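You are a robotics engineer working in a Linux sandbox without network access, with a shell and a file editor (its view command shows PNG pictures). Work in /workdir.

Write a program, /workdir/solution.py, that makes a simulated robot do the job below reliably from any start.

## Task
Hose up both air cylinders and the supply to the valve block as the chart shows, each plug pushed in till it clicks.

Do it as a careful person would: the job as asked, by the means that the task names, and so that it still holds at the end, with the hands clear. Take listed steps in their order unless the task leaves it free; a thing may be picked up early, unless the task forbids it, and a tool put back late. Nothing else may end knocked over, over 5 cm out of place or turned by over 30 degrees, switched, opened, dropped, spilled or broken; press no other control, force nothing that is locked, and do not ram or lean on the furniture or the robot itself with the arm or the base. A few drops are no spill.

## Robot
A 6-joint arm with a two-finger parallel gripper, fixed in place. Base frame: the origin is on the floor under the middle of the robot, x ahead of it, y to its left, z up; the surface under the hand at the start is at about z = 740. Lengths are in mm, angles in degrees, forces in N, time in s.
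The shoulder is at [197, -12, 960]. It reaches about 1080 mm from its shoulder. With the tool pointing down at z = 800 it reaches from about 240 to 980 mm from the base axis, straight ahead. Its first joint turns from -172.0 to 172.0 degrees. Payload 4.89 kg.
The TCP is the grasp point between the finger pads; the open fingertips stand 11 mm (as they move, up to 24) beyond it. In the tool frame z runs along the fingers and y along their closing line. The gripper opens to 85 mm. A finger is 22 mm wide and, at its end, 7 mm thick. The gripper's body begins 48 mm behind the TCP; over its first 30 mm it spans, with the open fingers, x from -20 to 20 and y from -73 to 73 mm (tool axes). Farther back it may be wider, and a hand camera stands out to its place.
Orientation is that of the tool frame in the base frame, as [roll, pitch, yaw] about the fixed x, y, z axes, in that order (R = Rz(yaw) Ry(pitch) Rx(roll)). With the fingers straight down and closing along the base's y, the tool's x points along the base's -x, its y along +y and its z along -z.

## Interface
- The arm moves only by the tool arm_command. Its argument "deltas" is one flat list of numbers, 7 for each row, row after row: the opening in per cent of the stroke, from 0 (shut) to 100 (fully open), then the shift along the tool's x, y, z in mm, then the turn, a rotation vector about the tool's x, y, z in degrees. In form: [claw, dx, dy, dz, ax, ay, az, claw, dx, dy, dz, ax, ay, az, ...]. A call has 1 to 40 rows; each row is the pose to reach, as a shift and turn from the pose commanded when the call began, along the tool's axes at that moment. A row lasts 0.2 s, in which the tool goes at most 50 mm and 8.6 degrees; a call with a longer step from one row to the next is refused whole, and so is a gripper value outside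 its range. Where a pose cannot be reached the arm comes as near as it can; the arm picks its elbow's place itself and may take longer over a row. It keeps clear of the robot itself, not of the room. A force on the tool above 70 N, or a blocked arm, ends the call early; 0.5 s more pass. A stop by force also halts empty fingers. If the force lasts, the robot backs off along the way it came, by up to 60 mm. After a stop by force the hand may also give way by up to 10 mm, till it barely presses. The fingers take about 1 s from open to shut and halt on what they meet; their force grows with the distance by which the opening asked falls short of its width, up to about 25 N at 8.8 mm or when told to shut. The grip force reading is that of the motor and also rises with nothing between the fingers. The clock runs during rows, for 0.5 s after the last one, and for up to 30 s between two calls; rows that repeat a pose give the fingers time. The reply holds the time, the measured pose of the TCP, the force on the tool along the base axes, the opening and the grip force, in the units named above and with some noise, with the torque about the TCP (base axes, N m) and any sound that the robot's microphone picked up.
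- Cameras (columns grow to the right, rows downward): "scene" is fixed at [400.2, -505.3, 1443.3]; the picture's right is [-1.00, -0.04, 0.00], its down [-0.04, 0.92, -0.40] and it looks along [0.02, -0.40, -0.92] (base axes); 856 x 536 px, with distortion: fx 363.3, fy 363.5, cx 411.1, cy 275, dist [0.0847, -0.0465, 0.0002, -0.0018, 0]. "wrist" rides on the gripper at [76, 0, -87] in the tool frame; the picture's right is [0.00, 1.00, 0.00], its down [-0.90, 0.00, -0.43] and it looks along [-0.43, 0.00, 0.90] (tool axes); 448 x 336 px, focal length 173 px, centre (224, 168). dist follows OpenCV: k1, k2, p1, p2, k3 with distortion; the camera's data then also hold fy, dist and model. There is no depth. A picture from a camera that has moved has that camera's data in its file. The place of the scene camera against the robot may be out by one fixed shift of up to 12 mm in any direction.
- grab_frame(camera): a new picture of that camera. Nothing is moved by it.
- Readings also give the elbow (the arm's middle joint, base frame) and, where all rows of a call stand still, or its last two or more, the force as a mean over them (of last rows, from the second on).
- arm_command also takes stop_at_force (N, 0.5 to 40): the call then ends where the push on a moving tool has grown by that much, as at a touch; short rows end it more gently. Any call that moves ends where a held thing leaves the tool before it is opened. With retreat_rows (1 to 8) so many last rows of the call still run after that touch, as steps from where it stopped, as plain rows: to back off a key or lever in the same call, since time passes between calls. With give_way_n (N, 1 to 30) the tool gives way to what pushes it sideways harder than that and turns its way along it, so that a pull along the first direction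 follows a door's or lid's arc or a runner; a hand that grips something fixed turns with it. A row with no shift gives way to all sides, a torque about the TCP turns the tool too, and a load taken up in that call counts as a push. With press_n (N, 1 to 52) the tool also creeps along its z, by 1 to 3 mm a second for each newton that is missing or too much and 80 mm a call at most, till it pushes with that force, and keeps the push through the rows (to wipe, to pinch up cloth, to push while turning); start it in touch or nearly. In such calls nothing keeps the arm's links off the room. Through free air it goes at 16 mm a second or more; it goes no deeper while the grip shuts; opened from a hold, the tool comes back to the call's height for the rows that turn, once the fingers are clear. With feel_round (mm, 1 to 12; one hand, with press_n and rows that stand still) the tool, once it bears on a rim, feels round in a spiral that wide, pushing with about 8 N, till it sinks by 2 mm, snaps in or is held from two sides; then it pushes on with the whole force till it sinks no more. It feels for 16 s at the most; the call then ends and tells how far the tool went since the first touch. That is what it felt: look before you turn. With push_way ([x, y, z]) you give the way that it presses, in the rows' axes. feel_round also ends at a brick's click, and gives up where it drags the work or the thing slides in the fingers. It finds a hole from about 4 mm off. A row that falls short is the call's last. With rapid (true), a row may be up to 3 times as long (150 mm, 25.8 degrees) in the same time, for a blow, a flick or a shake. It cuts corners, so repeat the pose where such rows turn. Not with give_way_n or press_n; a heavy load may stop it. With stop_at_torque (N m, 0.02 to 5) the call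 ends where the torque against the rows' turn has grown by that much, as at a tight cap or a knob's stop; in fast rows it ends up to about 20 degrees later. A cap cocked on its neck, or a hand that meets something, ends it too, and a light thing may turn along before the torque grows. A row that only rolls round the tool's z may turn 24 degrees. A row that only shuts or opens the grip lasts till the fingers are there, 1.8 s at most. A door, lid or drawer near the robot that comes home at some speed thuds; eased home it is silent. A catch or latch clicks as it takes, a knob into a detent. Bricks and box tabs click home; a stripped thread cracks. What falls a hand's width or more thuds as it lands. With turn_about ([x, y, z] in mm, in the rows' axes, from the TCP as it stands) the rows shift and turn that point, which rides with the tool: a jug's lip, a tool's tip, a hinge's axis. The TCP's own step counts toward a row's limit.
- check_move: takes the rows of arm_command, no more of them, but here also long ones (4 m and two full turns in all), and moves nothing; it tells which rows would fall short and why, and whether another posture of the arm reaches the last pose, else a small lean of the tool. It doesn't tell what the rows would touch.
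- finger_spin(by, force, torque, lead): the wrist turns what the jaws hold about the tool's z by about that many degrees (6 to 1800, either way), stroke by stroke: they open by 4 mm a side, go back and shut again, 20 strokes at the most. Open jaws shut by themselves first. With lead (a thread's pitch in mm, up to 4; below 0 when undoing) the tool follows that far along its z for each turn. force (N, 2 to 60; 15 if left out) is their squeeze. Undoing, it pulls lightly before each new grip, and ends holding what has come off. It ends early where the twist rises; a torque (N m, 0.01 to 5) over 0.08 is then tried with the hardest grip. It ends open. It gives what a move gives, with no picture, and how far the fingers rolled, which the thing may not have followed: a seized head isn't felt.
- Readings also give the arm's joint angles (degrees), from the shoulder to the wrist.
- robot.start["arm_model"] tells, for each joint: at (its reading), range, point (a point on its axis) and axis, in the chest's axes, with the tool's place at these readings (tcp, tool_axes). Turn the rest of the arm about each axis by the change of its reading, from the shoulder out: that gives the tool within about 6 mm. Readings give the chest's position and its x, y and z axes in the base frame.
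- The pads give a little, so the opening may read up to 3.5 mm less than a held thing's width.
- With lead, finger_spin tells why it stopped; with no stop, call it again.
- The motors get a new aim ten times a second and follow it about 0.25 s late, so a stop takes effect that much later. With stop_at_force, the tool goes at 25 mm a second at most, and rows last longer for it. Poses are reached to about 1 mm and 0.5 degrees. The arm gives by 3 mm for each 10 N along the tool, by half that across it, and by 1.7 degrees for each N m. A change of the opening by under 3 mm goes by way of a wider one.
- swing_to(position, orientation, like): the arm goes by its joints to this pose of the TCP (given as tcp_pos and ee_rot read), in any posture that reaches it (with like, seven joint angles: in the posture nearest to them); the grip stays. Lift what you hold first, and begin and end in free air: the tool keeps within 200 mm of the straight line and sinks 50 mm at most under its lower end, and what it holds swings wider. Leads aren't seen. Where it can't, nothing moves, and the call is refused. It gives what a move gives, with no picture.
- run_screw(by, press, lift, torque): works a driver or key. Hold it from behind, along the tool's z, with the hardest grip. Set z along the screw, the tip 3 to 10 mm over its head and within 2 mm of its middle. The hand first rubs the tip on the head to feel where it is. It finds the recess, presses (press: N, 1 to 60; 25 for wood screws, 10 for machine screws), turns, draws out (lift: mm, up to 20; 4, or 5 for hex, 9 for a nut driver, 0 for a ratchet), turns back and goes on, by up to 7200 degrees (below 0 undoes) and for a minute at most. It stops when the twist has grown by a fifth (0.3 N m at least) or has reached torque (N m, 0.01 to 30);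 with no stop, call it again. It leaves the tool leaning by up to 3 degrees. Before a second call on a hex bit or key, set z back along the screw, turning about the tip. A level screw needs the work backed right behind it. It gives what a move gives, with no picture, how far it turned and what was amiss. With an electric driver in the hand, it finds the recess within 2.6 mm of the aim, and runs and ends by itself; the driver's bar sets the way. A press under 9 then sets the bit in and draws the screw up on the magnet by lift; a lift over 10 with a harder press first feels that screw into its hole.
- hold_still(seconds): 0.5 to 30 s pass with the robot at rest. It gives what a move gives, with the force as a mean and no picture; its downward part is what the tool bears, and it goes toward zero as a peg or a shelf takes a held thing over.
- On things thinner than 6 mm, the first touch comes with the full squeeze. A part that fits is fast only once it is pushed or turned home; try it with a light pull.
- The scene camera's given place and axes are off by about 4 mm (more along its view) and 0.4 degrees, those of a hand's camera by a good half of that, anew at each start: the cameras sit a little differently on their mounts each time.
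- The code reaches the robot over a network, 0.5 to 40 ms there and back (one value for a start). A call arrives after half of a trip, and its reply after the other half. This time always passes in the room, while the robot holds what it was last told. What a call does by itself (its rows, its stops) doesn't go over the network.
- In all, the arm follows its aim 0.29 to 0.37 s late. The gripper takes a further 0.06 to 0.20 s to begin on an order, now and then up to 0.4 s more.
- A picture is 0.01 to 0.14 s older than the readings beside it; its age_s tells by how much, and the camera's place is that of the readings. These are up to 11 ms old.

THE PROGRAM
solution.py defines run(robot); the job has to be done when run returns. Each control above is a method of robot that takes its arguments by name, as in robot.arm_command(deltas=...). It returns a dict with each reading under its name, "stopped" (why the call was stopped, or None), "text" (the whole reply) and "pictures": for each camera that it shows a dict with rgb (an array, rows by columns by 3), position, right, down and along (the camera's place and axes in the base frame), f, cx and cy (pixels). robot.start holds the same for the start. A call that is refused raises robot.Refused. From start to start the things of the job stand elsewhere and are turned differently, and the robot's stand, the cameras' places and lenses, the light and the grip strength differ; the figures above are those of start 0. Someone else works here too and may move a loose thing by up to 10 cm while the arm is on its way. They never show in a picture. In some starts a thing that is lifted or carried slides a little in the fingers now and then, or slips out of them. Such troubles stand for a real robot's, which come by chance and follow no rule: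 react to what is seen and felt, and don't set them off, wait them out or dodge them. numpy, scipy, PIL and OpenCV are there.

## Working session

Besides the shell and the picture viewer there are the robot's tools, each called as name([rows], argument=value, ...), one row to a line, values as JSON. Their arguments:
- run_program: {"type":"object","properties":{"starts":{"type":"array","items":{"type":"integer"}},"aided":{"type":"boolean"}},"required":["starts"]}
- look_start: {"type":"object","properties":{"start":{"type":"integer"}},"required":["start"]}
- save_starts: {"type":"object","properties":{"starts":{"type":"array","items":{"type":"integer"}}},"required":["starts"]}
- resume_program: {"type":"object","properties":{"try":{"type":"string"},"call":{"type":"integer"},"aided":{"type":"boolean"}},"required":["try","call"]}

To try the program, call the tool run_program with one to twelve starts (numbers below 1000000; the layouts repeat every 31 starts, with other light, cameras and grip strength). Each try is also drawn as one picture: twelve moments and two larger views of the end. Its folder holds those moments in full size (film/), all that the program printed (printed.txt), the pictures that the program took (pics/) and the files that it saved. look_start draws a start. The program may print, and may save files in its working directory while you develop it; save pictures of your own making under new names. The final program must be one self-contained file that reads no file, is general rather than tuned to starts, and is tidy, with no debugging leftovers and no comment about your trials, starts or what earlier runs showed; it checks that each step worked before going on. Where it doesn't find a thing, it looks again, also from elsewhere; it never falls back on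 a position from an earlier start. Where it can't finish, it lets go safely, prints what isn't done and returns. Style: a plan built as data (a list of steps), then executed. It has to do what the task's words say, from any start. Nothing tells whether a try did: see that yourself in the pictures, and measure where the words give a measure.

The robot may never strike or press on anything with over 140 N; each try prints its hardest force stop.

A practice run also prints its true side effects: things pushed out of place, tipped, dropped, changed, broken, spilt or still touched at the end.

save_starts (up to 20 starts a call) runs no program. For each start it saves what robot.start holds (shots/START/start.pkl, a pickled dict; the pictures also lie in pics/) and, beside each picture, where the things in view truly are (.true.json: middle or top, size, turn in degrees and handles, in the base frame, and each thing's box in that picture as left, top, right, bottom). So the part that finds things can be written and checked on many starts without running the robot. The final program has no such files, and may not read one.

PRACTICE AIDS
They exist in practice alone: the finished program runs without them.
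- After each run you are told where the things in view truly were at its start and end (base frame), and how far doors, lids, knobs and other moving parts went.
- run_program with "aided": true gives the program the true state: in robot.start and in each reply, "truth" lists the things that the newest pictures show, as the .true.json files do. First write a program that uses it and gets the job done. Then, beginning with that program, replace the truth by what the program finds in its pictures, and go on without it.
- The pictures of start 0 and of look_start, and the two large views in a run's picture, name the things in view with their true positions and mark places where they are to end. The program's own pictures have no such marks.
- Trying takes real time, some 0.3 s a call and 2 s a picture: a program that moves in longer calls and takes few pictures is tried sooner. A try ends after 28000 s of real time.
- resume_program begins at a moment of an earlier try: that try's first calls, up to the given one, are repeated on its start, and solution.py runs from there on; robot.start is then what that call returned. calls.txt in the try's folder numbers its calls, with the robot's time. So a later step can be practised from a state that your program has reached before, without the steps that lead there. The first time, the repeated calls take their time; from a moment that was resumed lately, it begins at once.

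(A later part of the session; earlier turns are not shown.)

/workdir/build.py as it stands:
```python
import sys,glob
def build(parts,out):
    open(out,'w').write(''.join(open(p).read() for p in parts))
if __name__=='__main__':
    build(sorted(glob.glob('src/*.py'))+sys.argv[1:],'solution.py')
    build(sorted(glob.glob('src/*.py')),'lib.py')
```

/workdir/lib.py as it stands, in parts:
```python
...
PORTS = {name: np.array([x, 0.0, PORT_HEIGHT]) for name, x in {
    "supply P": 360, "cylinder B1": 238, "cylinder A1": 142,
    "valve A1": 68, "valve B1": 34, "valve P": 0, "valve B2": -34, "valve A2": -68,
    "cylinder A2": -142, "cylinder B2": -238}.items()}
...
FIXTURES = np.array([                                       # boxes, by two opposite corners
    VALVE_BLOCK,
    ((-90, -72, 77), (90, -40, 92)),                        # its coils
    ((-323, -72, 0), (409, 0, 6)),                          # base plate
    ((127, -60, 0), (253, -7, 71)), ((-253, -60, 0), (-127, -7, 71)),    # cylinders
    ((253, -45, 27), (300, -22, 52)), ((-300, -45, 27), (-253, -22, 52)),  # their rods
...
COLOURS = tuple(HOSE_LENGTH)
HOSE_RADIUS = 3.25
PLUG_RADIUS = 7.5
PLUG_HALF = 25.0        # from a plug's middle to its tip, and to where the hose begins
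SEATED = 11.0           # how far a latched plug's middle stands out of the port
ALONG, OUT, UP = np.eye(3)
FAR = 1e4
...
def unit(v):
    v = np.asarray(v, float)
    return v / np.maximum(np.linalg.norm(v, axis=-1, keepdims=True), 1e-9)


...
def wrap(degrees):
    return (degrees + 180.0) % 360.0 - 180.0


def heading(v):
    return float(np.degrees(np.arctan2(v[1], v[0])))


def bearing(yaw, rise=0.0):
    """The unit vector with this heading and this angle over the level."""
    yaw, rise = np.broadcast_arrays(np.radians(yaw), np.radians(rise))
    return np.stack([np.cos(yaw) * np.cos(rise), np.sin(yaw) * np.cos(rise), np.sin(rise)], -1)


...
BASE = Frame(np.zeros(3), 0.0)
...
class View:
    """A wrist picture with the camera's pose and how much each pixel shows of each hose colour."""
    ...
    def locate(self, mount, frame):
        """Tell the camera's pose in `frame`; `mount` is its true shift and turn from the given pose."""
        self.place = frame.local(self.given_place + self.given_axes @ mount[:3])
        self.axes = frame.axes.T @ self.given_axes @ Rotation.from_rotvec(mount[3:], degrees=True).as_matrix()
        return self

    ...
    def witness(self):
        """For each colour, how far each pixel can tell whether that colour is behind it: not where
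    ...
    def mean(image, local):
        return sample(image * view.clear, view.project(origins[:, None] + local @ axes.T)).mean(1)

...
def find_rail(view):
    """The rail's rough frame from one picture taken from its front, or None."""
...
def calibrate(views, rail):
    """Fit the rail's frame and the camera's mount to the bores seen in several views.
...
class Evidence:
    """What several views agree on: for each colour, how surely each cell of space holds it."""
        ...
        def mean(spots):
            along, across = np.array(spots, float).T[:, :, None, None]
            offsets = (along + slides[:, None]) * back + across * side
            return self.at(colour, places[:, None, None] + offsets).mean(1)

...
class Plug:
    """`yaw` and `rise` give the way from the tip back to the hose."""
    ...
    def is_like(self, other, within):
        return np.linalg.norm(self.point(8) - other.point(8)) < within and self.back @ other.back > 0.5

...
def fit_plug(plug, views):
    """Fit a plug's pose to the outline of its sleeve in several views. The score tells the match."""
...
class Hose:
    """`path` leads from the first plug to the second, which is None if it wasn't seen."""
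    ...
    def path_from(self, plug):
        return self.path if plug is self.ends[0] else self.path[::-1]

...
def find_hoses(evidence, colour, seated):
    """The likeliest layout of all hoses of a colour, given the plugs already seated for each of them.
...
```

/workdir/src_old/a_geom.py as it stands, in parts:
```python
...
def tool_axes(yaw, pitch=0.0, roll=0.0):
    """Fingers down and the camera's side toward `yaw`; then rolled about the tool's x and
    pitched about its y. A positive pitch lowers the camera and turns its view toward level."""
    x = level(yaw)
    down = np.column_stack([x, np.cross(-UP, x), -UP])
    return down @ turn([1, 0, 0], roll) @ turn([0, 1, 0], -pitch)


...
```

View /workdir/v/a.png

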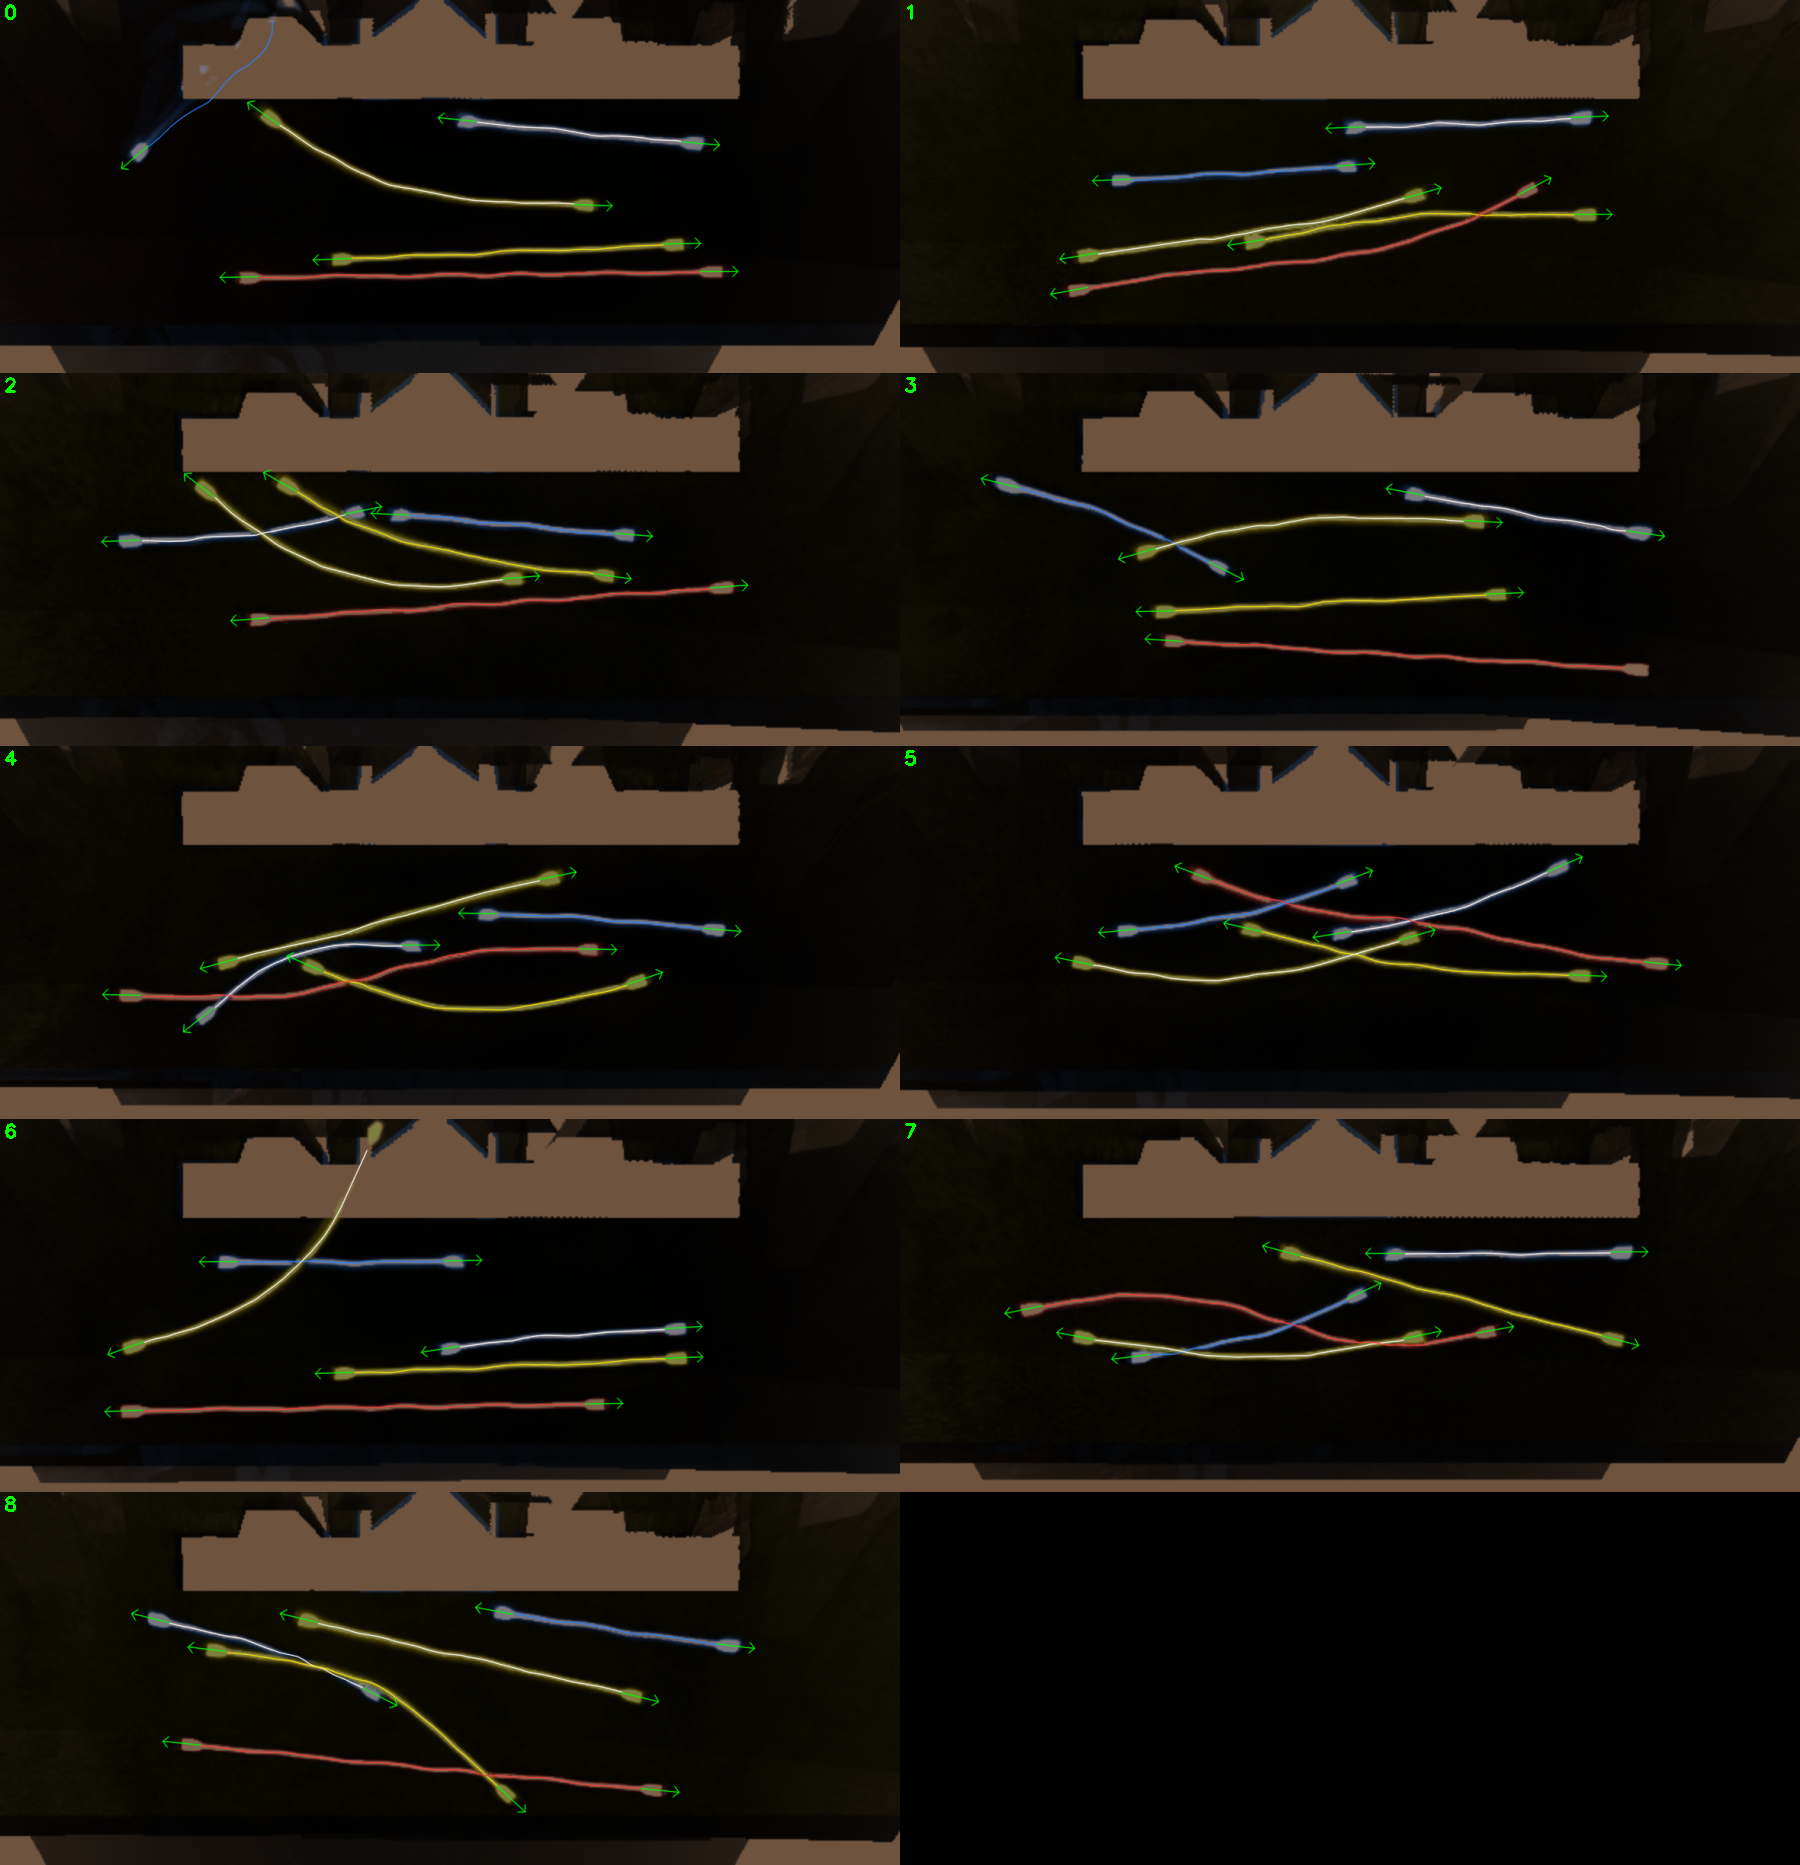

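```bash
cd /workdir
cat > src/d_arm.py <<'E'


# ------------------------------------------------------------------ the arm

@dataclass
class Pose:
    """The TCP's place, with the fingers down and the camera's side toward `yaw` (not wrapped), then
    rolled about the tool's x and pitched about its y. A positive pitch lowers the camera."""
    place: np.ndarray
    yaw: float
    pitch: float = 0.0
    roll: float = 0.0

    @property
    def axes(self):
        return Rotation.from_euler("ZXY", (self.yaw, self.roll, self.pitch), degrees=True).as_matrix() * (1, -1, -1)

    @property
    def angles(self):
        return np.array([self.yaw, self.pitch, self.roll])

    def local(self, points):
        return (np.asarray(points) - self.place) @ self.axes

    def shifted(self, by):
        return Pose(self.place + by, *self.angles)

    def drawn_back(self, by):
        return self.shifted(-by * self.axes[:, 2])

    def toward(self, other, share):
        return Pose(self.place + share * (other.place - self.place),
                    *(self.angles + share * (other.angles - self.angles)))


class Arm:
    """Moves the tool through poses given in `frame` and keeps the newest readings."""
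    WRIST, FOREARM_END, SIDESTEP, STRETCH = 242.0, 99.7, 133.3, 800.0

    def __init__(self, robot):
        self.robot = robot
        self.reading = robot.start
        self.frame = BASE
        self.claw = 100.0

    @property
    def hub(self):
        start = self.robot.start
        return self.frame.local(np.add(start["arm_model"]["point"][0], start["chest position"]))

    @property
    def pose(self):
        turned = Rotation.from_euler("xyz", self.reading["ee_rot"], degrees=True)
        yaw, roll, pitch = (turned * Rotation.from_euler("x", 180, degrees=True)).as_euler("ZXY", degrees=True)
        joints = self.reading["joint angles"]
        rough = 180.0 + joints[0] - joints[-1]
        return Pose(self.frame.local(self.reading["tcp_pos"]), rough + wrap(yaw - rough) - self.frame.yaw, pitch, roll)

    @property
    def gap(self):
        return self.reading["finger_gap"]

    @property
    def force(self):
        return np.array(self.reading.get("mean force", self.reading["force"]), float) @ self.frame.axes

    @property
    def clicked(self):
        heard = [line for line in self.reading["text"].splitlines() if line.startswith("heard")]
        return any("snap" in line or "click" in line for line in heard)

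    def reaches(self, pose):
        """Whether the arm gets to a pose with its elbow bent and its last joint inside its range."""
        axes = pose.axes
        wrist = pose.place - self.WRIST * axes[:, 2] - self.hub
        radius = np.hypot(*wrist[:2])
        if radius < 280:
            return False
        swing = heading(wrist) - np.degrees(np.arcsin(self.SIDESTEP / radius))
        across = bearing(swing + 90)
        link = unit(np.cross(across, axes[:, 2]))
        forearm_end = wrist + self.FOREARM_END * link - self.SIDESTEP * across
        spin = np.degrees(np.arctan2(link @ axes[:, 1], link @ axes[:, 0]))
        rough = 180.0 + swing - pose.yaw
        return np.linalg.norm(forearm_end) < self.STRETCH and abs(rough + wrap(-spin - rough)) < 168

    def within_reach(self, pose):
        """This pose, leaned outward and drawn in as far as the arm needs."""
        outward = unit((pose.place - self.hub) * (1, 1, 0))
        pitch, roll = -outward @ bearing(pose.yaw), outward @ bearing(pose.yaw + 90)
        for k in range(40):
            lean = min(2 * k, 30)
            leaned = Pose(pose.place - outward * 3 * k, pose.yaw, pose.pitch + lean * pitch, pose.roll + lean * roll)
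            if self.reaches(leaned):
                return leaned
        return pose

    def send(self, rows, **options):
        self.reading = self.robot.arm_command(deltas=[float(v) for row in rows for v in row], **options)
        return not self.reading["stopped"]

    def move(self, *goals, speed=220.0, spin=40.0, rest=0, **options):
        """Go through the poses at this many mm and degrees a second. False if stopped on the way."""
        steps, last = [], self.pose
        for goal in goals:
            time = max(np.linalg.norm(goal.place - last.place) / speed,
                       min(np.abs(goal.angles - last.angles).sum(), 1.3 * np.linalg.norm(goal.angles - last.angles)) / spin)
            count = max(1, int(np.ceil(time / 0.2)))
            steps += [last.toward(goal, k / count) for k in range(1, count + 1)]
            last = goal
        steps += [last] * rest
        start = self.pose
        for first in range(0, len(steps), 40):
            batch = steps[first:first + 40]
            turns = Rotation.from_matrix([start.axes.T @ step.axes for step in batch]).as_rotvec(degrees=True)
            if not self.send([[self.claw, *start.local(step.place), *by] for step, by in zip(batch, turns)], **options):
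                return False
            start = batch[-1]
        return True

    def settle(self, goal, within=0.5, tries=5):
        """Take out what is left of the error after a move through free air."""
        for _ in range(tries):
            now = self.pose
            if np.linalg.norm(now.place - goal.place) < within and np.abs(now.angles - goal.angles).max() < 0.5:
                return
            self.move(now.toward(goal, 0.8), speed=30.0)

    def nudge(self, by, speed=25.0, rest=0, **options):
        """Shift the commanded pose, whatever the tool bears. False if stopped."""
        shift = np.asarray(by, float) @ self.pose.axes
        count = int(np.clip(np.ceil(np.linalg.norm(shift) / speed / 0.2), 1, 40 - rest))
        shares = [k / count for k in range(1, count + 1)] + [1.0] * rest
        return self.send([[self.claw, *(share * shift), 0, 0, 0] for share in shares], **options)

    def aim_fingers(self, gap):
        """Set the opening for the moves that follow."""
        self.claw = float(np.clip(gap / 85.0 * 100.0, 0.0, 100.0))

    def open_to(self, gap):
        self.aim_fingers(gap)
        self.nudge(np.zeros(3))
E
cat > src/e_grip.py <<'E'


# ------------------------------------------------------------------ where to take hold

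FINGERTIP = 24.0        # beyond the TCP, at the small openings used here
SLEEVE_GRIP = 9.5       # how far behind a plug's middle the pads' middle goes
CARRY_HEIGHT = 110.0    # of the TCP
RAIL_SKIN = np.concatenate([
    np.stack(np.meshgrid(*(np.linspace(a, b, int((b - a) / 7) + 2) for a, b in zip(low, high))), -1).reshape(-1, 3)
    for low, high in [*FIXTURES, *((port - (9, 7, 10), port + (9, 0, 10)) for port in PORTS.values())]])


def room_for_hand(pose, gap, points):
    """The least distance from the gripper and its camera to any of the points."""
    x, y, z = pose.local(points).T
    up, half = FINGERTIP - z, gap / 2
    width = np.interp(up, (20, 21, 38, 45, 60, 80, 105), (half + 7.5, half + 12, half + 12, half + 30, half + 38, 66, 66))
    depth = np.interp(up, (38, 45, 100, 105), (11, 20, 20, 45))
    gripper = np.max([np.abs(x) - depth, np.abs(y) - width, -up], 0)
    camera = np.max([np.abs(x - 66) - 30, np.abs(y) - 45, z + 70], 0)
    return np.minimum(gripper, camera).min(initial=FAR)


def room_for_fingers(pose, gap, things):
    """The least distance from the fingers, and the space between them, to balls given as (x, y, z, radius)."""
    x, y, z = pose.local(things[:, :3]).T
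    return (np.max([np.abs(x) - 11, np.abs(y) - gap / 2 - 7.5, z - FINGERTIP], 0) - things[:, 3]).min(initial=FAR)


@dataclass
class Grip:
    pose: Pose
    gap: float
    cost: float


def grips_at(arm, point, yaws, radius, things, pitches=(0, 10, 20, 30)):
    """The ways to pinch a lying cylinder at this point of its axis, the best first."""
    skin = RAIL_SKIN[np.linalg.norm(RAIL_SKIN - point, axis=1) < 190]
    things = things[np.linalg.norm(things[:, :2] - point[:2], axis=1) < 90]
    grips = []
    for yaw, pitch, roll in itertools.product(yaws, pitches, (0, -5, 5, -10, 10, -15, 15, -20, 20)):
        axes = Pose(point, yaw, pitch, roll).axes
        sag = 11 * abs(axes[2, 0]) + (radius + 7.5) * abs(axes[2, 1])
        depth = min(8.0, (point[2] - 0.7 - sag) / -axes[2, 2])
        pose = Pose(point - (FINGERTIP - depth) * axes[:, 2], yaw, pitch, roll)
        if depth + 6 * abs(axes[2, 0]) < min(1.7, 0.2 * radius + 0.3) or not (arm.reaches(pose) and arm.reaches(pose.drawn_back(60))):
            continue
        for play in (6.0, 4.0, 2.5):
            gap = 2 * (radius + play)
            hand, fingers = room_for_hand(pose, gap, skin), room_for_fingers(pose, gap, things)
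            if hand > 2.0 and fingers > -0.5:
                cost = (abs(pitch) + 3 * abs(roll) + 3 * (6 - play)
                        + 3 * max(0, 7 - hand) + 6 * max(0, 4 - fingers))
                grips.append(Grip(pose, gap, cost))
    return sorted(grips, key=lambda grip: grip.cost)


@dataclass
class Hold:
    """A plug in the fingers: its middle in the tool's frame, and the pitch that levels it."""
    colour: str
    middle: np.ndarray
    pitch: float

    @classmethod
    def of(cls, plug, pose):
        back = plug.back @ pose.axes
        return cls(plug.colour, pose.local(plug.middle) * (1, 0, 1), -np.degrees(np.arctan2(back[2], back[0])))

    def pose_for(self, middle, yaw, roll=0.0):
        axes = Pose(middle, yaw, self.pitch, roll).axes
        return Pose(middle - axes @ self.middle, yaw, self.pitch, roll)

    def plug_at(self, pose):
        back = pose.axes @ bearing(0.0, -self.pitch)
        return Plug(self.colour, pose.place + pose.axes @ self.middle, heading(back), np.degrees(np.arcsin(back[2])))


def seated_pose(arm, hold, port):
    """The pose that seats the held plug in a port, rolled about the plug no more than the reach asks; or None."""
    for roll in (0, -10, -20, -28, -35, -42, -48):
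        pose = hold.pose_for(PORTS[port] + SEATED * OUT, 90.0, roll)
        if arm.reaches(pose.shifted(-10 * OUT)) and arm.reaches(pose.shifted(60 * OUT + 40 * UP)):
            return pose if room_for_hand(pose, 26.0, RAIL_SKIN) > 2.0 else None
    return None


def tool_yaw(yaw):
    """The turn of this heading that lies nearest to the ports' own."""
    return 90.0 + wrap(yaw - 90.0)


def grip_for_port(arm, plug, port, things):
    """The best grip on a plug with which the arm can also seat it in the port, or None."""
    if abs(plug.rise) < 25:
        for grip in grips_at(arm, plug.point(SLEEVE_GRIP), [tool_yaw(plug.yaw)], PLUG_RADIUS, things):
            if seated_pose(arm, Hold.of(plug, grip.pose), port):
                return grip
    return None


@dataclass
class Scene:
    """All hoses as last seen; `hoses` has one for each link of the chart, in no fixed order among free ones."""
    hoses: list
    plugs: list
    margins: dict

    def things(self, plug=None, hose=None, at=0.0):
        """Hoses and plugs as balls (x, y, z, radius), without the stretch of `hose` that lies `at` behind `plug`."""
        balls = [np.zeros((0, 4))]
        for other in self.hoses:
            path = other.path
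            if other is hose:
                path = hose.path_from(plug)
                path = path[np.abs(PLUG_HALF + Hose.STEP * np.arange(len(path)) - at) > 45]
            balls.append(np.c_[path, np.full(len(path), HOSE_RADIUS)])
        for other in self.plugs:
            if other is not plug:
                balls.append(np.c_[other.point([-21.0, -14, -3, 4, 11, 18]), (4, 4, 8, 7.5, 7.5, 7)])
        return np.concatenate(balls)


def port_for(hose, plug, ports):
    """Which of two ports a free hose's end has to go to for the hose to come to lie in a plain bow."""
    steps = np.diff(hose.path_from(plug), axis=0)
    headings = np.degrees(np.unwrap(np.r_[np.radians(tool_yaw(plug.yaw)), np.arctan2(steps[:, 1], steps[:, 0])]))
    return sorted(ports, key=lambda port: PORTS[port][0])[int(headings.mean() > 90)]


def dragged(chain, shifts, turns):
    """Where the far end of a chain of points comes to lie, and its way back, when the chain's first point
    is shifted and turned. A hose is stiff near the fingers and trails behind further on."""
    stiff = min(len(chain), int(100 / Hose.STEP))
    nodes = np.repeat((chain[:, 0] + 1j * chain[:, 1])[None], len(shifts), 0)
    start, links = nodes[:, :stiff].copy(), np.abs(np.diff(nodes[0]))
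    for share in np.linspace(0, 1, 21)[1:]:
        spin = np.exp(1j * np.radians(share * turns))[:, None]
        nodes[:, :stiff] = start[:, :1] + share * (shifts @ (1, 1j, 0))[:, None] + (start - start[:, :1]) * spin
        for k in range(stiff, len(chain)):
            link = nodes[:, k] - nodes[:, k - 1]
            nodes[:, k] = nodes[:, k - 1] + link * np.minimum(1, links[k - 1] / (np.abs(link) + 1e-9))
    end = nodes[:, -1]
    return np.c_[end.real, end.imag, np.full(len(end), PLUG_RADIUS)], np.degrees(np.angle(nodes[:, -2] - end))


def plan_shift(arm, scene, hose, plug, tried):
    """How to get an awkward plug into the open: a grip on it or on its hose, and the pose to drag that to."""
    path = hose.path_from(plug)
    line = np.concatenate([plug.point([-0.5, 4.5, SLEEVE_GRIP, 14.5, 19.5]), path])
    best_cost, best = FAR, None
    for index in (2, *range(8, len(line) - 5, 3)):
        point, at = line[index], index * Hose.STEP
        if best is not None and best_cost < 0.3 * at:
            break
        yaw = heading(line[index + 2] - line[index - 2])
        things = scene.things(plug if index == 2 else plug, hose, at)
        radius = PLUG_RADIUS if index == 2 else HOSE_RADIUS
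        grips = grips_at(arm, point, (tool_yaw(yaw), tool_yaw(yaw + 180)), radius, things,
                         (0, 10, -10, 20, -20) if index == 2 else (0, 8, -8))
        if not grips:
            continue
        grip = grips[0]
        ways, lengths, turns = (v.ravel() for v in np.meshgrid(np.arange(0, 360, 20.0), (35, 60, 90, 130, 180), (0, -25, 25, -50, 50)))
        shifts = bearing(ways) * lengths[:, None]
        middles, yaws = dragged(line[index::-1], shifts, turns)
        others = scene.things(plug, hose, 0.0)
        others = others[cKDTree(path).query(others[:, :3])[0] > 0.1]
        body = middles[:, None] + bearing(yaws)[:, None] * np.array([-20.0, 0, 10, 25])[:, None]
        room = cKDTree(others[:, :2]).query(body[..., :2])[0].min(1) if len(others) else FAR
        costs = (grip.cost + 0.3 * at + 0.15 * lengths + 0.2 * np.abs(turns) + 6 * np.maximum(0, 34 - room)
                 + 3 * np.maximum(0, np.abs(middles[:, 1] - 165) - 85)
                 + 3 * np.maximum(0, np.linalg.norm((middles - arm.hub)[:, :2], axis=1) - 870)
                 + 3 * np.maximum(0, np.abs(middles[:, 0] - 30) - 440)
                 + 2 * np.maximum(0, np.abs(wrap(yaws - 90)) - 120)
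                 + 0.6 * np.maximum(0, -shifts @ bearing(yaw)) * (index > 2)
                 + 60 * sum(np.linalg.norm(point - before) < 20 for before in tried))
        anchor = hose.other(plug)
        if anchor and anchor.port:
            slack = (len(line) - index) * Hose.STEP - np.linalg.norm(point + shifts - anchor.point(60.0), axis=1) - 50
            costs += 10 * np.maximum(0, -slack)
        for k in np.argsort(costs)[:40]:
            goal = Pose(grip.pose.place + shifts[k], grip.pose.yaw + turns[k], grip.pose.pitch, grip.pose.roll)
            if costs[k] < best_cost and arm.reaches(goal) and room_for_hand(goal, 30.0, RAIL_SKIN) > 5:
                best_cost, best = costs[k], (grip, goal, point)
    return best
E
cat > src/f_task.py <<'E'


# ------------------------------------------------------------------ the job

@dataclass(frozen=True)
class Link:
    colour: str
    ports: tuple

    def __str__(self):
        return f"the {self.colour} hose from {self.ports[0]} to {self.ports[1]}"


# The chart, from the innermost bows outward, so that no hose bars the way to a port.
CHART = (
    Link("blue", ("valve A1", "cylinder A1")), Link("blue", ("valve A2", "cylinder A2")),
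    Link("yellow", ("valve B1", "cylinder B1")), Link("yellow", ("valve B2", "cylinder B2")),
    Link("red", ("valve P", "supply P")),
)
OVERVIEWS = [Pose(np.array([x, y, 1080.0]), yaw) for x, y, yaw in
             ((450, -400, 90), (600, -450, 90), (300, -500, 90), (450, -300, 120), (200, -450, 50))]
PORT_VIEWS = [Pose(np.array(place, float), yaw, pitch) for place, yaw, pitch in (
    ((-170, 75, 122), 90, 25), ((-60, 60, 107), 35, 10), ((0, 50, 102), 90, 0), ((60, 60, 107), 145, 10),
    ((0, 90, 107), 90, 35), ((190, 75, 122), 90, 25), ((300, 70, 122), 115, 20))]
TABLE_VIEWS = [Pose(np.array([x, y, 195.0]), 90.0) for x, y in (
    (360, 20), (110, 10), (-110, 30), (-340, 10), (-360, 160), (-160, 190), (20, 140), (200, 190), (390, 160))]
PARKED = Pose(np.array([0.0, 190.0, 300.0]), 90.0)


class Setback(Exception):
    """An attempt went wrong in a way that a new look and a new attempt may mend."""


class Job:
    def __init__(self, robot):
        self.robot = robot
        self.arm = Arm(robot)
        self.mount = np.zeros(6)
        self.white = None
        self.seated = {link: [] for link in CHART}
        self.hold = None
        self.shifted = []
        self.chance = np.random.default_rng(0)

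    # ---- looking

    def look(self, pose=None):
        if pose is not None:
            self.arm.move(self.arm.within_reach(pose), rest=2)
        picture = self.robot.grab_frame(camera="wrist")["pictures"]["wrist"]
        return View(picture, self.arm.gap, self.white).locate(self.mount, self.arm.frame)

    def find_ports(self):
        """Find the rail, then measure it and the camera's mount on the ports' bores."""
        for overview in OVERVIEWS:
            self.rise()
            self.arm.frame, self.white = BASE, None
            view = self.look(overview)
            rough = find_rail(view)
            if rough is None:
                continue
            self.arm.frame, self.white = rough, view.white
            rail, mount, misfits = calibrate([self.look(pose) for pose in PORT_VIEWS], rough)
            if len(misfits) >= 8 and np.median(misfits) < 0.35:
                self.arm.frame, self.mount = rail, mount
                return
        self.arm.frame = BASE
        raise Setback("the valve block was not found")

    def survey(self, scatter=0.0):
        """Look over the whole table in front of the rail."""
        self.rise()
        self.arm.aim_fingers(85.0)
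        poses = TABLE_VIEWS if self.arm.pose.place[1] < 100 else TABLE_VIEWS[::-1]
        views = [self.look(pose.shifted(scatter * self.chance.uniform((-1, -0.2, -0.5), 1))).witness() for pose in poses]
        evidence = Evidence(views)
        scene = Scene([], [], {})
        for colour in COLOURS:
            seated = [ends for link, ends in self.seated.items() if link.colour == colour]
            hoses, plugs, scene.margins[colour] = find_hoses(evidence, colour, seated)
            scene.hoses += [hose for hose in hoses if hose]
            scene.plugs += plugs + [end for ends in seated for end in ends]
        return scene

    def look_closely(self, plug, grip):
        """Measure a plug from both sides and from above, on the way to it."""
        side = bearing(grip.pose.yaw + 90)
        over = Pose(plug.middle * (1, 1, 0) + 130 * UP, grip.pose.yaw)
        poses = [over.shifted(way * side) for way in (-75, 75)]
        poses = [pose.shifted(max(0, -10 - pose.place[1]) * OUT) for pose in poses]
        poses.sort(key=lambda pose: np.linalg.norm(pose.place - self.arm.pose.place))
        views = [self.look(pose).witness() for pose in poses + [grip.pose.drawn_back(70)]]
        seen = fit_plug(plug, views)
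        if seen.score < 0.7 or not seen.is_like(plug, 7.0):
            raise Setback("the plug is not where it was")
        if abs(seen.rise) < 5 and seen.middle[2] < PLUG_RADIUS + 1.5:
            seen.middle[2], seen.rise = PLUG_RADIUS, 0.0
        return seen

    # ---- handling

    def rise(self):
        """Bring the empty hand up to where it clears the rail and the hoses."""
        pose = self.arm.pose
        if pose.place[2] < 125:
            self.arm.move(pose.drawn_back((125 - pose.place[2]) / -pose.axes[2, 2]), speed=120)

    def take(self, grip, width):
        """Close the fingers on something of this width."""
        arm = self.arm
        arm.open_to(grip.gap)
        arm.move(grip.pose.drawn_back(24), speed=100)
        arm.settle(grip.pose.drawn_back(22))
        arm.move(grip.pose.drawn_back(1), speed=20, stop_at_force=6)
        if grip.pose.local(arm.pose.place)[2] < -4:
            raise Setback("something is in the fingers' way")
        arm.settle(grip.pose, within=0.8, tries=1)
        before = arm.pose
        arm.open_to(0.0)
        if not width - 3.5 < arm.gap < width + 2.5:
            arm.open_to(grip.gap)
            raise Setback("the fingers did not close on the right thing")
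        return before

    def carry(self, *poses, speed=110.0):
        for pose in poses:
            if not self.arm.move(pose, speed=speed) or self.arm.gap < 2.0:
                raise Setback("it slipped out of the fingers")
            if np.linalg.norm(self.arm.force) > 10:
                raise Setback("the hose is caught")

    def shift(self, scene, hose, plug):
        """Drag a plug that can't be taken as it lies into the open."""
        found = plan_shift(self.arm, scene, hose, plug, self.shifted)
        if found is None:
            raise Setback("no place to take hold of the hose")
        grip, goal, point = found
        self.shifted.append(point)
        self.arm.aim_fingers(grip.gap)
        self.arm.move(self.arm.within_reach(grip.pose.drawn_back(110)))
        self.take(grip, 2 * (PLUG_RADIUS if np.linalg.norm(point - plug.middle) < 15 else HOSE_RADIUS))
        try:
            self.carry(grip.pose.drawn_back(18), goal.drawn_back(18), speed=70)
            self.arm.move(goal.drawn_back(4), speed=25, stop_at_force=5)
        finally:
            self.arm.open_to(grip.gap + 4)

    def bring(self, start, seat, second):
        """Carry the held plug up and round to stand in front of its port."""
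        lifted = start.drawn_back((CARRY_HEIGHT - start.place[2]) / -start.axes[2, 2])
        ahead = seat.shifted(85 * OUT + (CARRY_HEIGHT - seat.place[2]) * UP)
        midway = lifted.toward(ahead, 0.5)
        midway.place[1] = max(midway.place[1], 140.0)
        self.carry(*map(self.arm.within_reach, (lifted, midway, ahead)))

    def push_home(self, seat):
        """Push the held plug into the bore till it clicks. False if it doesn't find the bore."""
        arm = self.arm
        ready = seat.shifted(20 * OUT)
        self.carry(seat.shifted(34 * OUT + 3 * UP), ready, speed=80)
        for up, along in ((0, 0), (1.5, 0), (-1.5, 0), (3, 0), (-3, 0), (0, 1.5), (0, -1.5)):
            aim = ready.shifted(up * UP + along * ALONG)
            arm.settle(aim, within=0.4)
            arm.nudge(-13 * OUT, speed=10, rest=2)
            if arm.clicked:
                return True
            if arm.force @ OUT < 9:
                for _ in range(6):
                    arm.nudge(-4 * OUT, speed=10, rest=2)
                    if arm.clicked:
                        return True
                    if arm.force @ OUT > 24:
                        break
            arm.move(aim, speed=30)
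        return False

    def holds_fast(self):
        """Try the plug with a light pull."""
        arm = self.arm
        seated = arm.pose.place
        for _ in range(8):
            arm.nudge(np.clip((arm.force @ OUT + 7) / 3.5, 1, 5) * OUT, rest=2)
            if (arm.pose.place - seated) @ OUT > 6:
                return False
            if arm.force @ OUT < -5.5:
                arm.nudge(-1.5 * OUT)
                return True
        return False

    def let_go(self):
        """Lay down whatever the fingers hold, clear of the rail, and draw the hand up."""
        arm, hold, self.hold = self.arm, self.hold, None
        if hold and arm.gap > 2.0:
            pose = arm.pose
            if pose.place[1] < 90 and abs(pose.yaw - 90) < 10:
                arm.move(pose.shifted(30 * OUT), speed=40)
            spot = np.array([np.clip(pose.place[0], -380, 280), max(pose.place[1], 110.0), PLUG_RADIUS + 6])
            down = hold.pose_for(spot, pose.yaw)
            arm.move(arm.within_reach(down.drawn_back(45)), speed=80)
            arm.move(down, speed=25, stop_at_force=4)
        if arm.claw == 0.0:
            arm.open_to(26.0)
        self.rise()

    # ---- the steps

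    def choose(self, link, scene):
        """The plugs that may go in next for this link, as (hose, plug, port), the best first."""
        seated = self.seated[link]
        if seated:
            hose = next(hose for hose in scene.hoses if hose.ends[0] is seated[0])
            port = next(port for port in link.ports if port != seated[0].port)
            return [(0.0, hose, hose.ends[1], port)] if hose.ends[1] and scene.margins[link.colour] > 3 else []
        centre = np.mean([PORTS[port] for port in link.ports], 0)
        options = []
        for hose in scene.hoses:
            if hose.ends[0].colour == link.colour and not hose.ends[0].port:
                for plug in filter(None, hose.ends):
                    port = port_for(hose, plug, link.ports)
                    pushed = max(0.0, (PORTS[port] - plug.middle) @ bearing(plug.yaw))
                    options.append((0.4 * pushed - np.sign(centre[0]) * hose.path[:, 0].mean(), hose, plug, port))
        return options

    def try_to_plug(self, link, scatter):
        scene = self.survey(scatter)
        options = self.choose(link, scene)
        if not options:
            raise Setback("no plug of that hose is clearly in sight")
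        ranked = []
        for cost, hose, plug, port in options:
            grip = grip_for_port(self.arm, plug, port, scene.things(plug, hose))
            ranked.append((cost + (grip.cost if grip else 250), grip, hose, plug, port))
        _, grip, hose, plug, port = min(ranked, key=lambda option: option[0])
        if grip is None:
            self.shift(scene, hose, plug)
            raise Setback("the plug lay awkwardly")
        self.arm.aim_fingers(grip.gap)
        seen = self.look_closely(plug, grip)
        grip = grip_for_port(self.arm, seen, port, scene.things(plug, hose))
        if grip is None:
            self.shift(scene, hose, plug)
            raise Setback("the plug lay awkwardly")
        start = self.take(grip, 2 * PLUG_RADIUS)
        self.hold = Hold.of(seen, start)
        seat = seated_pose(self.arm, self.hold, port) or seated_pose(self.arm, Hold.of(seen, grip.pose), port)
        self.bring(start, seat, bool(self.seated[link]))
        self.look()
        if not self.push_home(seat):
            raise Setback("the plug did not go in")
        if not self.holds_fast():
            raise Setback("the plug did not latch")
        self.hold = None
        self.seated[link].append(Plug.seated(link.colour, port))

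    def plug_in(self, link):
        """Seat one more end of the link's hose."""
        self.shifted = []
        for attempt in range(10):
            try:
                return self.try_to_plug(link, 25.0 if attempt else 0.0)
            except Setback as setback:
                reason = setback
                self.note(f"{link}: {setback}")
            finally:
                self.let_go()
        raise reason

    def note(self, text):
        print(text)

    def park(self):
        self.arm.aim_fingers(85.0)
        self.arm.move(PARKED)


def make_plan():
    """The steps in their order, as (what it is, the Job's method, its arguments)."""
    plan = [("find the ports", Job.find_ports, ())]
    for link in CHART:
        plan += [(f"plug in the {end} end of {link}", Job.plug_in, (link,)) for end in ("first", "second")]
    return plan + [("take the hand away", Job.park, ())]


def run(robot):
    job, plan = Job(robot), make_plan()
    for done, (what, step, arguments) in enumerate(plan):
        try:
            step(job, *arguments)
        except (Setback, robot.Refused) as trouble:
            print(f"Could not {what}: {trouble}.")
            print("Not done:", "; ".join(what for what, _, _ in plan[done:]))
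            return
    print("All five hoses are plugged in at both ends.")
E
cat > dev/dbg.py <<'E'


import pickle, os, time, traceback, functools
np.set_printoptions(precision=1, suppress=True, linewidth=200)
KNOWN=['clock','tcp_pos','ee_rot','force','moment','finger_gap','grasp_force','joint angles','elbow',"joints allow a turn about the tool's z of",'chest position','chest axes','mean force']
LOG=open('log.txt','w',buffering=1); STATE={'n':0,'calls':0,'tag':'','job':None,'quiet':False}
def log(*a): print(*a,file=LOG)
def fmt(x):
    if isinstance(x,Pose): return 'Pose%s%s'%(x.place,x.angles)
    if isinstance(x,Plug): return 'Plug(%s %s y%.0f r%.1f s%.2f)'%(x.colour,x.middle,x.yaw,x.rise,x.score)
    if isinstance(x,Grip): return 'Grip(%s gap %.0f cost %.0f)'%(fmt(x.pose),x.gap,x.cost)
    if isinstance(x,Hose): return 'Hose(%.1f)'%x.cost
    if isinstance(x,(Scene,View)): return type(x).__name__
    if isinstance(x,(tuple,list)): return '('+', '.join(map(fmt,x))+')'
    if isinstance(x,float): return '%.1f'%x
    return str(x)
_send=Arm.send
def send(self,rows,**o):
    r=_send(self,rows,**o); STATE['calls']+=1; L=self.reading
    extra=[x for x in L['text'].split('\n') if x.split(':')[0] not in KNOWN]
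    if not STATE['quiet'] or extra or L['stopped']: log('    #%d t%.0f'%(STATE['calls'],L['clock']),fmt(self.pose),'F',self.force,'gap',L['finger_gap'],L['stopped'] or '',extra or '',o or '')
    return r
Arm.send=send
_look=Job.look
def look(self,pose=None):
    if pose is not None: self.arm.move(self.arm.within_reach(pose),rest=2)
    real=self.robot
    class Spy:
        def grab_frame(s,**k):
            r=real.grab_frame(**k); STATE['calls']+=1; STATE['n']+=1; p=dict(r['pictures']['wrist']); p['rgb']=cv2.imencode('.png',np.ascontiguousarray(p['rgb']))[1]
            pickle.dump(dict(picture=p,gap=self.arm.gap,white=self.white,mount=self.mount,frame=(self.arm.frame.origin,self.arm.frame.yaw),pose=(self.arm.pose.place,*self.arm.pose.angles),hold=self.hold and vars(self.hold)),open('w%03d.pkl'%STATE['n'],'wb'))
            return r
    self.robot=Spy()
    try: return _look(self)
    finally: self.robot=real
Job.look=look
def spy(name,quiet=False):
    f=getattr(Job,name,None)
    if f is None: return
    @functools.wraps(f)
    def g(self,*a,**k):
        n=STATE['n']; q=STATE['quiet']; STATE['quiet']=quiet or q
        log('>',name,*map(fmt,a),'[call %d]'%STATE['calls'])
        try: r=f(self,*a,**k)
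        except Setback as e: log('!',name,e,'pics %d-%d'%(n+1,STATE['n'])); raise
        finally: STATE['quiet']=q
        if r is not None or STATE['n']>n: log('<',name,fmt(r),'pics %d-%d'%(n+1,STATE['n']) if STATE['n']>n else '')
        if name=='survey':
            log('   ',[(h.ends[0].colour[0],round(float(h.cost),1),h.ends[1] is not None) for h in r.hoses],{c[0]:round(float(m),1) for c,m in r.margins.items()},len(r.plugs))
            pickle.dump(dict(pics=(n+1,STATE['n']),seated={(l.colour,l.ports):[p.port for p in e] for l,e in self.seated.items()},hoses=[(h.ends[0].colour,h.path) for h in r.hoses],plugs=[(p.colour,p.middle,p.yaw,p.rise,p.score) for p in r.plugs]),open('s%03d.pkl'%(n+1),'wb'))
        if name=='find_ports': log('    frame',self.arm.frame,self.mount)
        return r
    setattr(Job,name,g)
for _n in ('find_ports','survey','look_closely'): spy(_n,True)
for _n in ('take','shift','bring','push_home','holds_fast','let_go','plug_in','inspect','lay_out','check_hold'): spy(_n)
def note(self,text): log('NOTE',text); STATE.setdefault('notes',[]).append(text.split(': ')[-1][:28])
Job.note=note
_run=run
def run(robot):
    t=time.time()
    try: _run(robot)
    except Exception: log(traceback.format_exc()); print(traceback.format_exc()[-600:])
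    print('wall %.0f cpu %.0f pics %d'%(time.time()-t,time.process_time(),STATE['n']),STATE.get('notes',''))
E
python3 build.py dev/dbg.py; python3 -c "
from lib import *
import importlib.util
sp=importlib.util.spec_from_file_location('o','src_old/a_geom.py'); o=importlib.util.module_from_spec(sp); import sys; sys.modules['o']=o; sp.loader.exec_module(o)
print(np.abs(Pose(np.zeros(3),40,20,-15).axes-o.tool_axes(40,20,-15)).max(), len(RAIL_SKIN))
P=Pose(np.zeros(3),90,0,-20); print(P.axes[:,2])
P=Pose(np.zeros(3),90,20,0); print(P.axes[:,2],P.axes[:,0])
p=Plug('red',np.array([0,0,7.5]),30,10); h=Hold.of(p,Pose(np.array([0,0,25.]),30,20)); print(h, h.plug_at(Pose(np.array([0,0,25.]),30,20)), h.plug_at(h.pose_for(np.array([1,2,3.]),90,-30)))
"
```

```text
2.220446049250313e-16 13112
[ 3.42020143e-01 -8.32667268e-17 -9.39692621e-01]
[-8.32667268e-17 -3.42020143e-01 -9.39692621e-01] [ 1.66533454e-16  9.39692621e-01 -3.42020143e-01]
Hold(colour='red', middle=array([ 5.98535251,  0.        , 16.44462086]), pitch=np.float64(29.999999999999996)) Plug(colour='red', middle=array([1.72133798e-16, 2.40912297e-16, 7.50000000e+00]), yaw=30.000000000000004, rise=np.float64(9.999999999999993), score=1.0, port=None) Plug(colour='red', middle=array([1., 2., 3.]), yaw=89.99999999999999, rise=np.float64(7.951386703658788e-16), score=1.0, port=None)
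```

run_program(starts=[10])

```text
start 10: the program ran to its end; ended at 1224 s after 960 calls; force stops 0; side effects: none; picture: runs/009_start10/film.png
truly, at the start (base frame, mm): red air hose middle [507.0, -353.0, 743.0]; red hose plug middle [820.0, -392.0, 747.0], turned -5.0 degrees; red hose plug middle [194.0, -314.0, 747.0], turned -5.0 degrees; yellow air hose middle [464.0, -520.0, 744.0]; yellow hose plug middle [694.0, -524.0, 747.0], turned -1.0 degrees; yellow hose plug middle [235.0, -511.0, 747.0], turned 2.0 degrees; yellow air hose middle [293.0, -438.0, 744.0]; yellow hose plug middle [523.0, -447.0, 747.0], turned 4.0 degrees; yellow hose plug middle [64.0, -430.0, 747.0], turned 1.0 degrees; blue air hose middle [638.0, -482.0, 744.0]; blue hose plug middle [797.0, -461.0, 747.0], turned 11.0 degrees; blue hose plug middle [479.0, -488.0, 747.0], turned -5.0 degrees; blue air hose middle [161.0, -483.0, 744.0]; blue hose plug middle [320.0, -496.0, 747.0], turned -6.0 degrees; blue hose plug middle [1.0, -469.0, 747.0], turned -4.0 degrees; hose chart middle [380.0, -776.0, 873.0], turned 180.0 degrees
truly, at the end (base frame, mm): red air hose middle [581.0, -428.0, 761.0]; red hose plug middle [760.0, -568.0, 787.0], turned -99.0 degrees; red hose plug middle [400.0, -568.0, 787.0], turned 161.0 degrees; yellow air hose middle [481.0, -495.0, 771.0]; yellow hose plug middle [637.0, -567.0, 787.0], turned -161.0 degrees; yellow hose plug middle [434.0, -567.0, 787.0], turned -180.0 degrees; yellow air hose middle [280.0, -460.0, 761.0]; yellow hose plug middle [366.0, -568.0, 787.0], turned -180.0 degrees; yellow hose plug middle [162.0, -568.0, 787.0], turned 102.0 degrees; blue air hose middle [487.0, -442.0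, 759.0]; blue hose plug middle [541.0, -562.0, 787.0], turned -176.0 degrees; blue hose plug middle [373.0, -453.0, 759.0], turned 111.0 degrees; blue air hose middle [305.0, -460.0, 762.0]; blue hose plug middle [377.0, -521.0, 748.0], turned 116.0 degrees; blue hose plug middle [258.0, -566.0, 787.0], turned 68.0 degrees; hose chart middle [380.0, -776.0, 873.0], turned 180.0 degrees
All five hoses are plugged in at both ends.
wall 1182 cpu 151 pics 246 ['it slipped out of the finger', 'the plug lay awkwardly', 'the plug lay awkwardly', 'it slipped out of the finger', 'the hose is caught', 'the plug lay awkwardly', "something is in the fingers'", 'the hose is caught', 'the plug lay awkwardly', 'the hose is caught']
```

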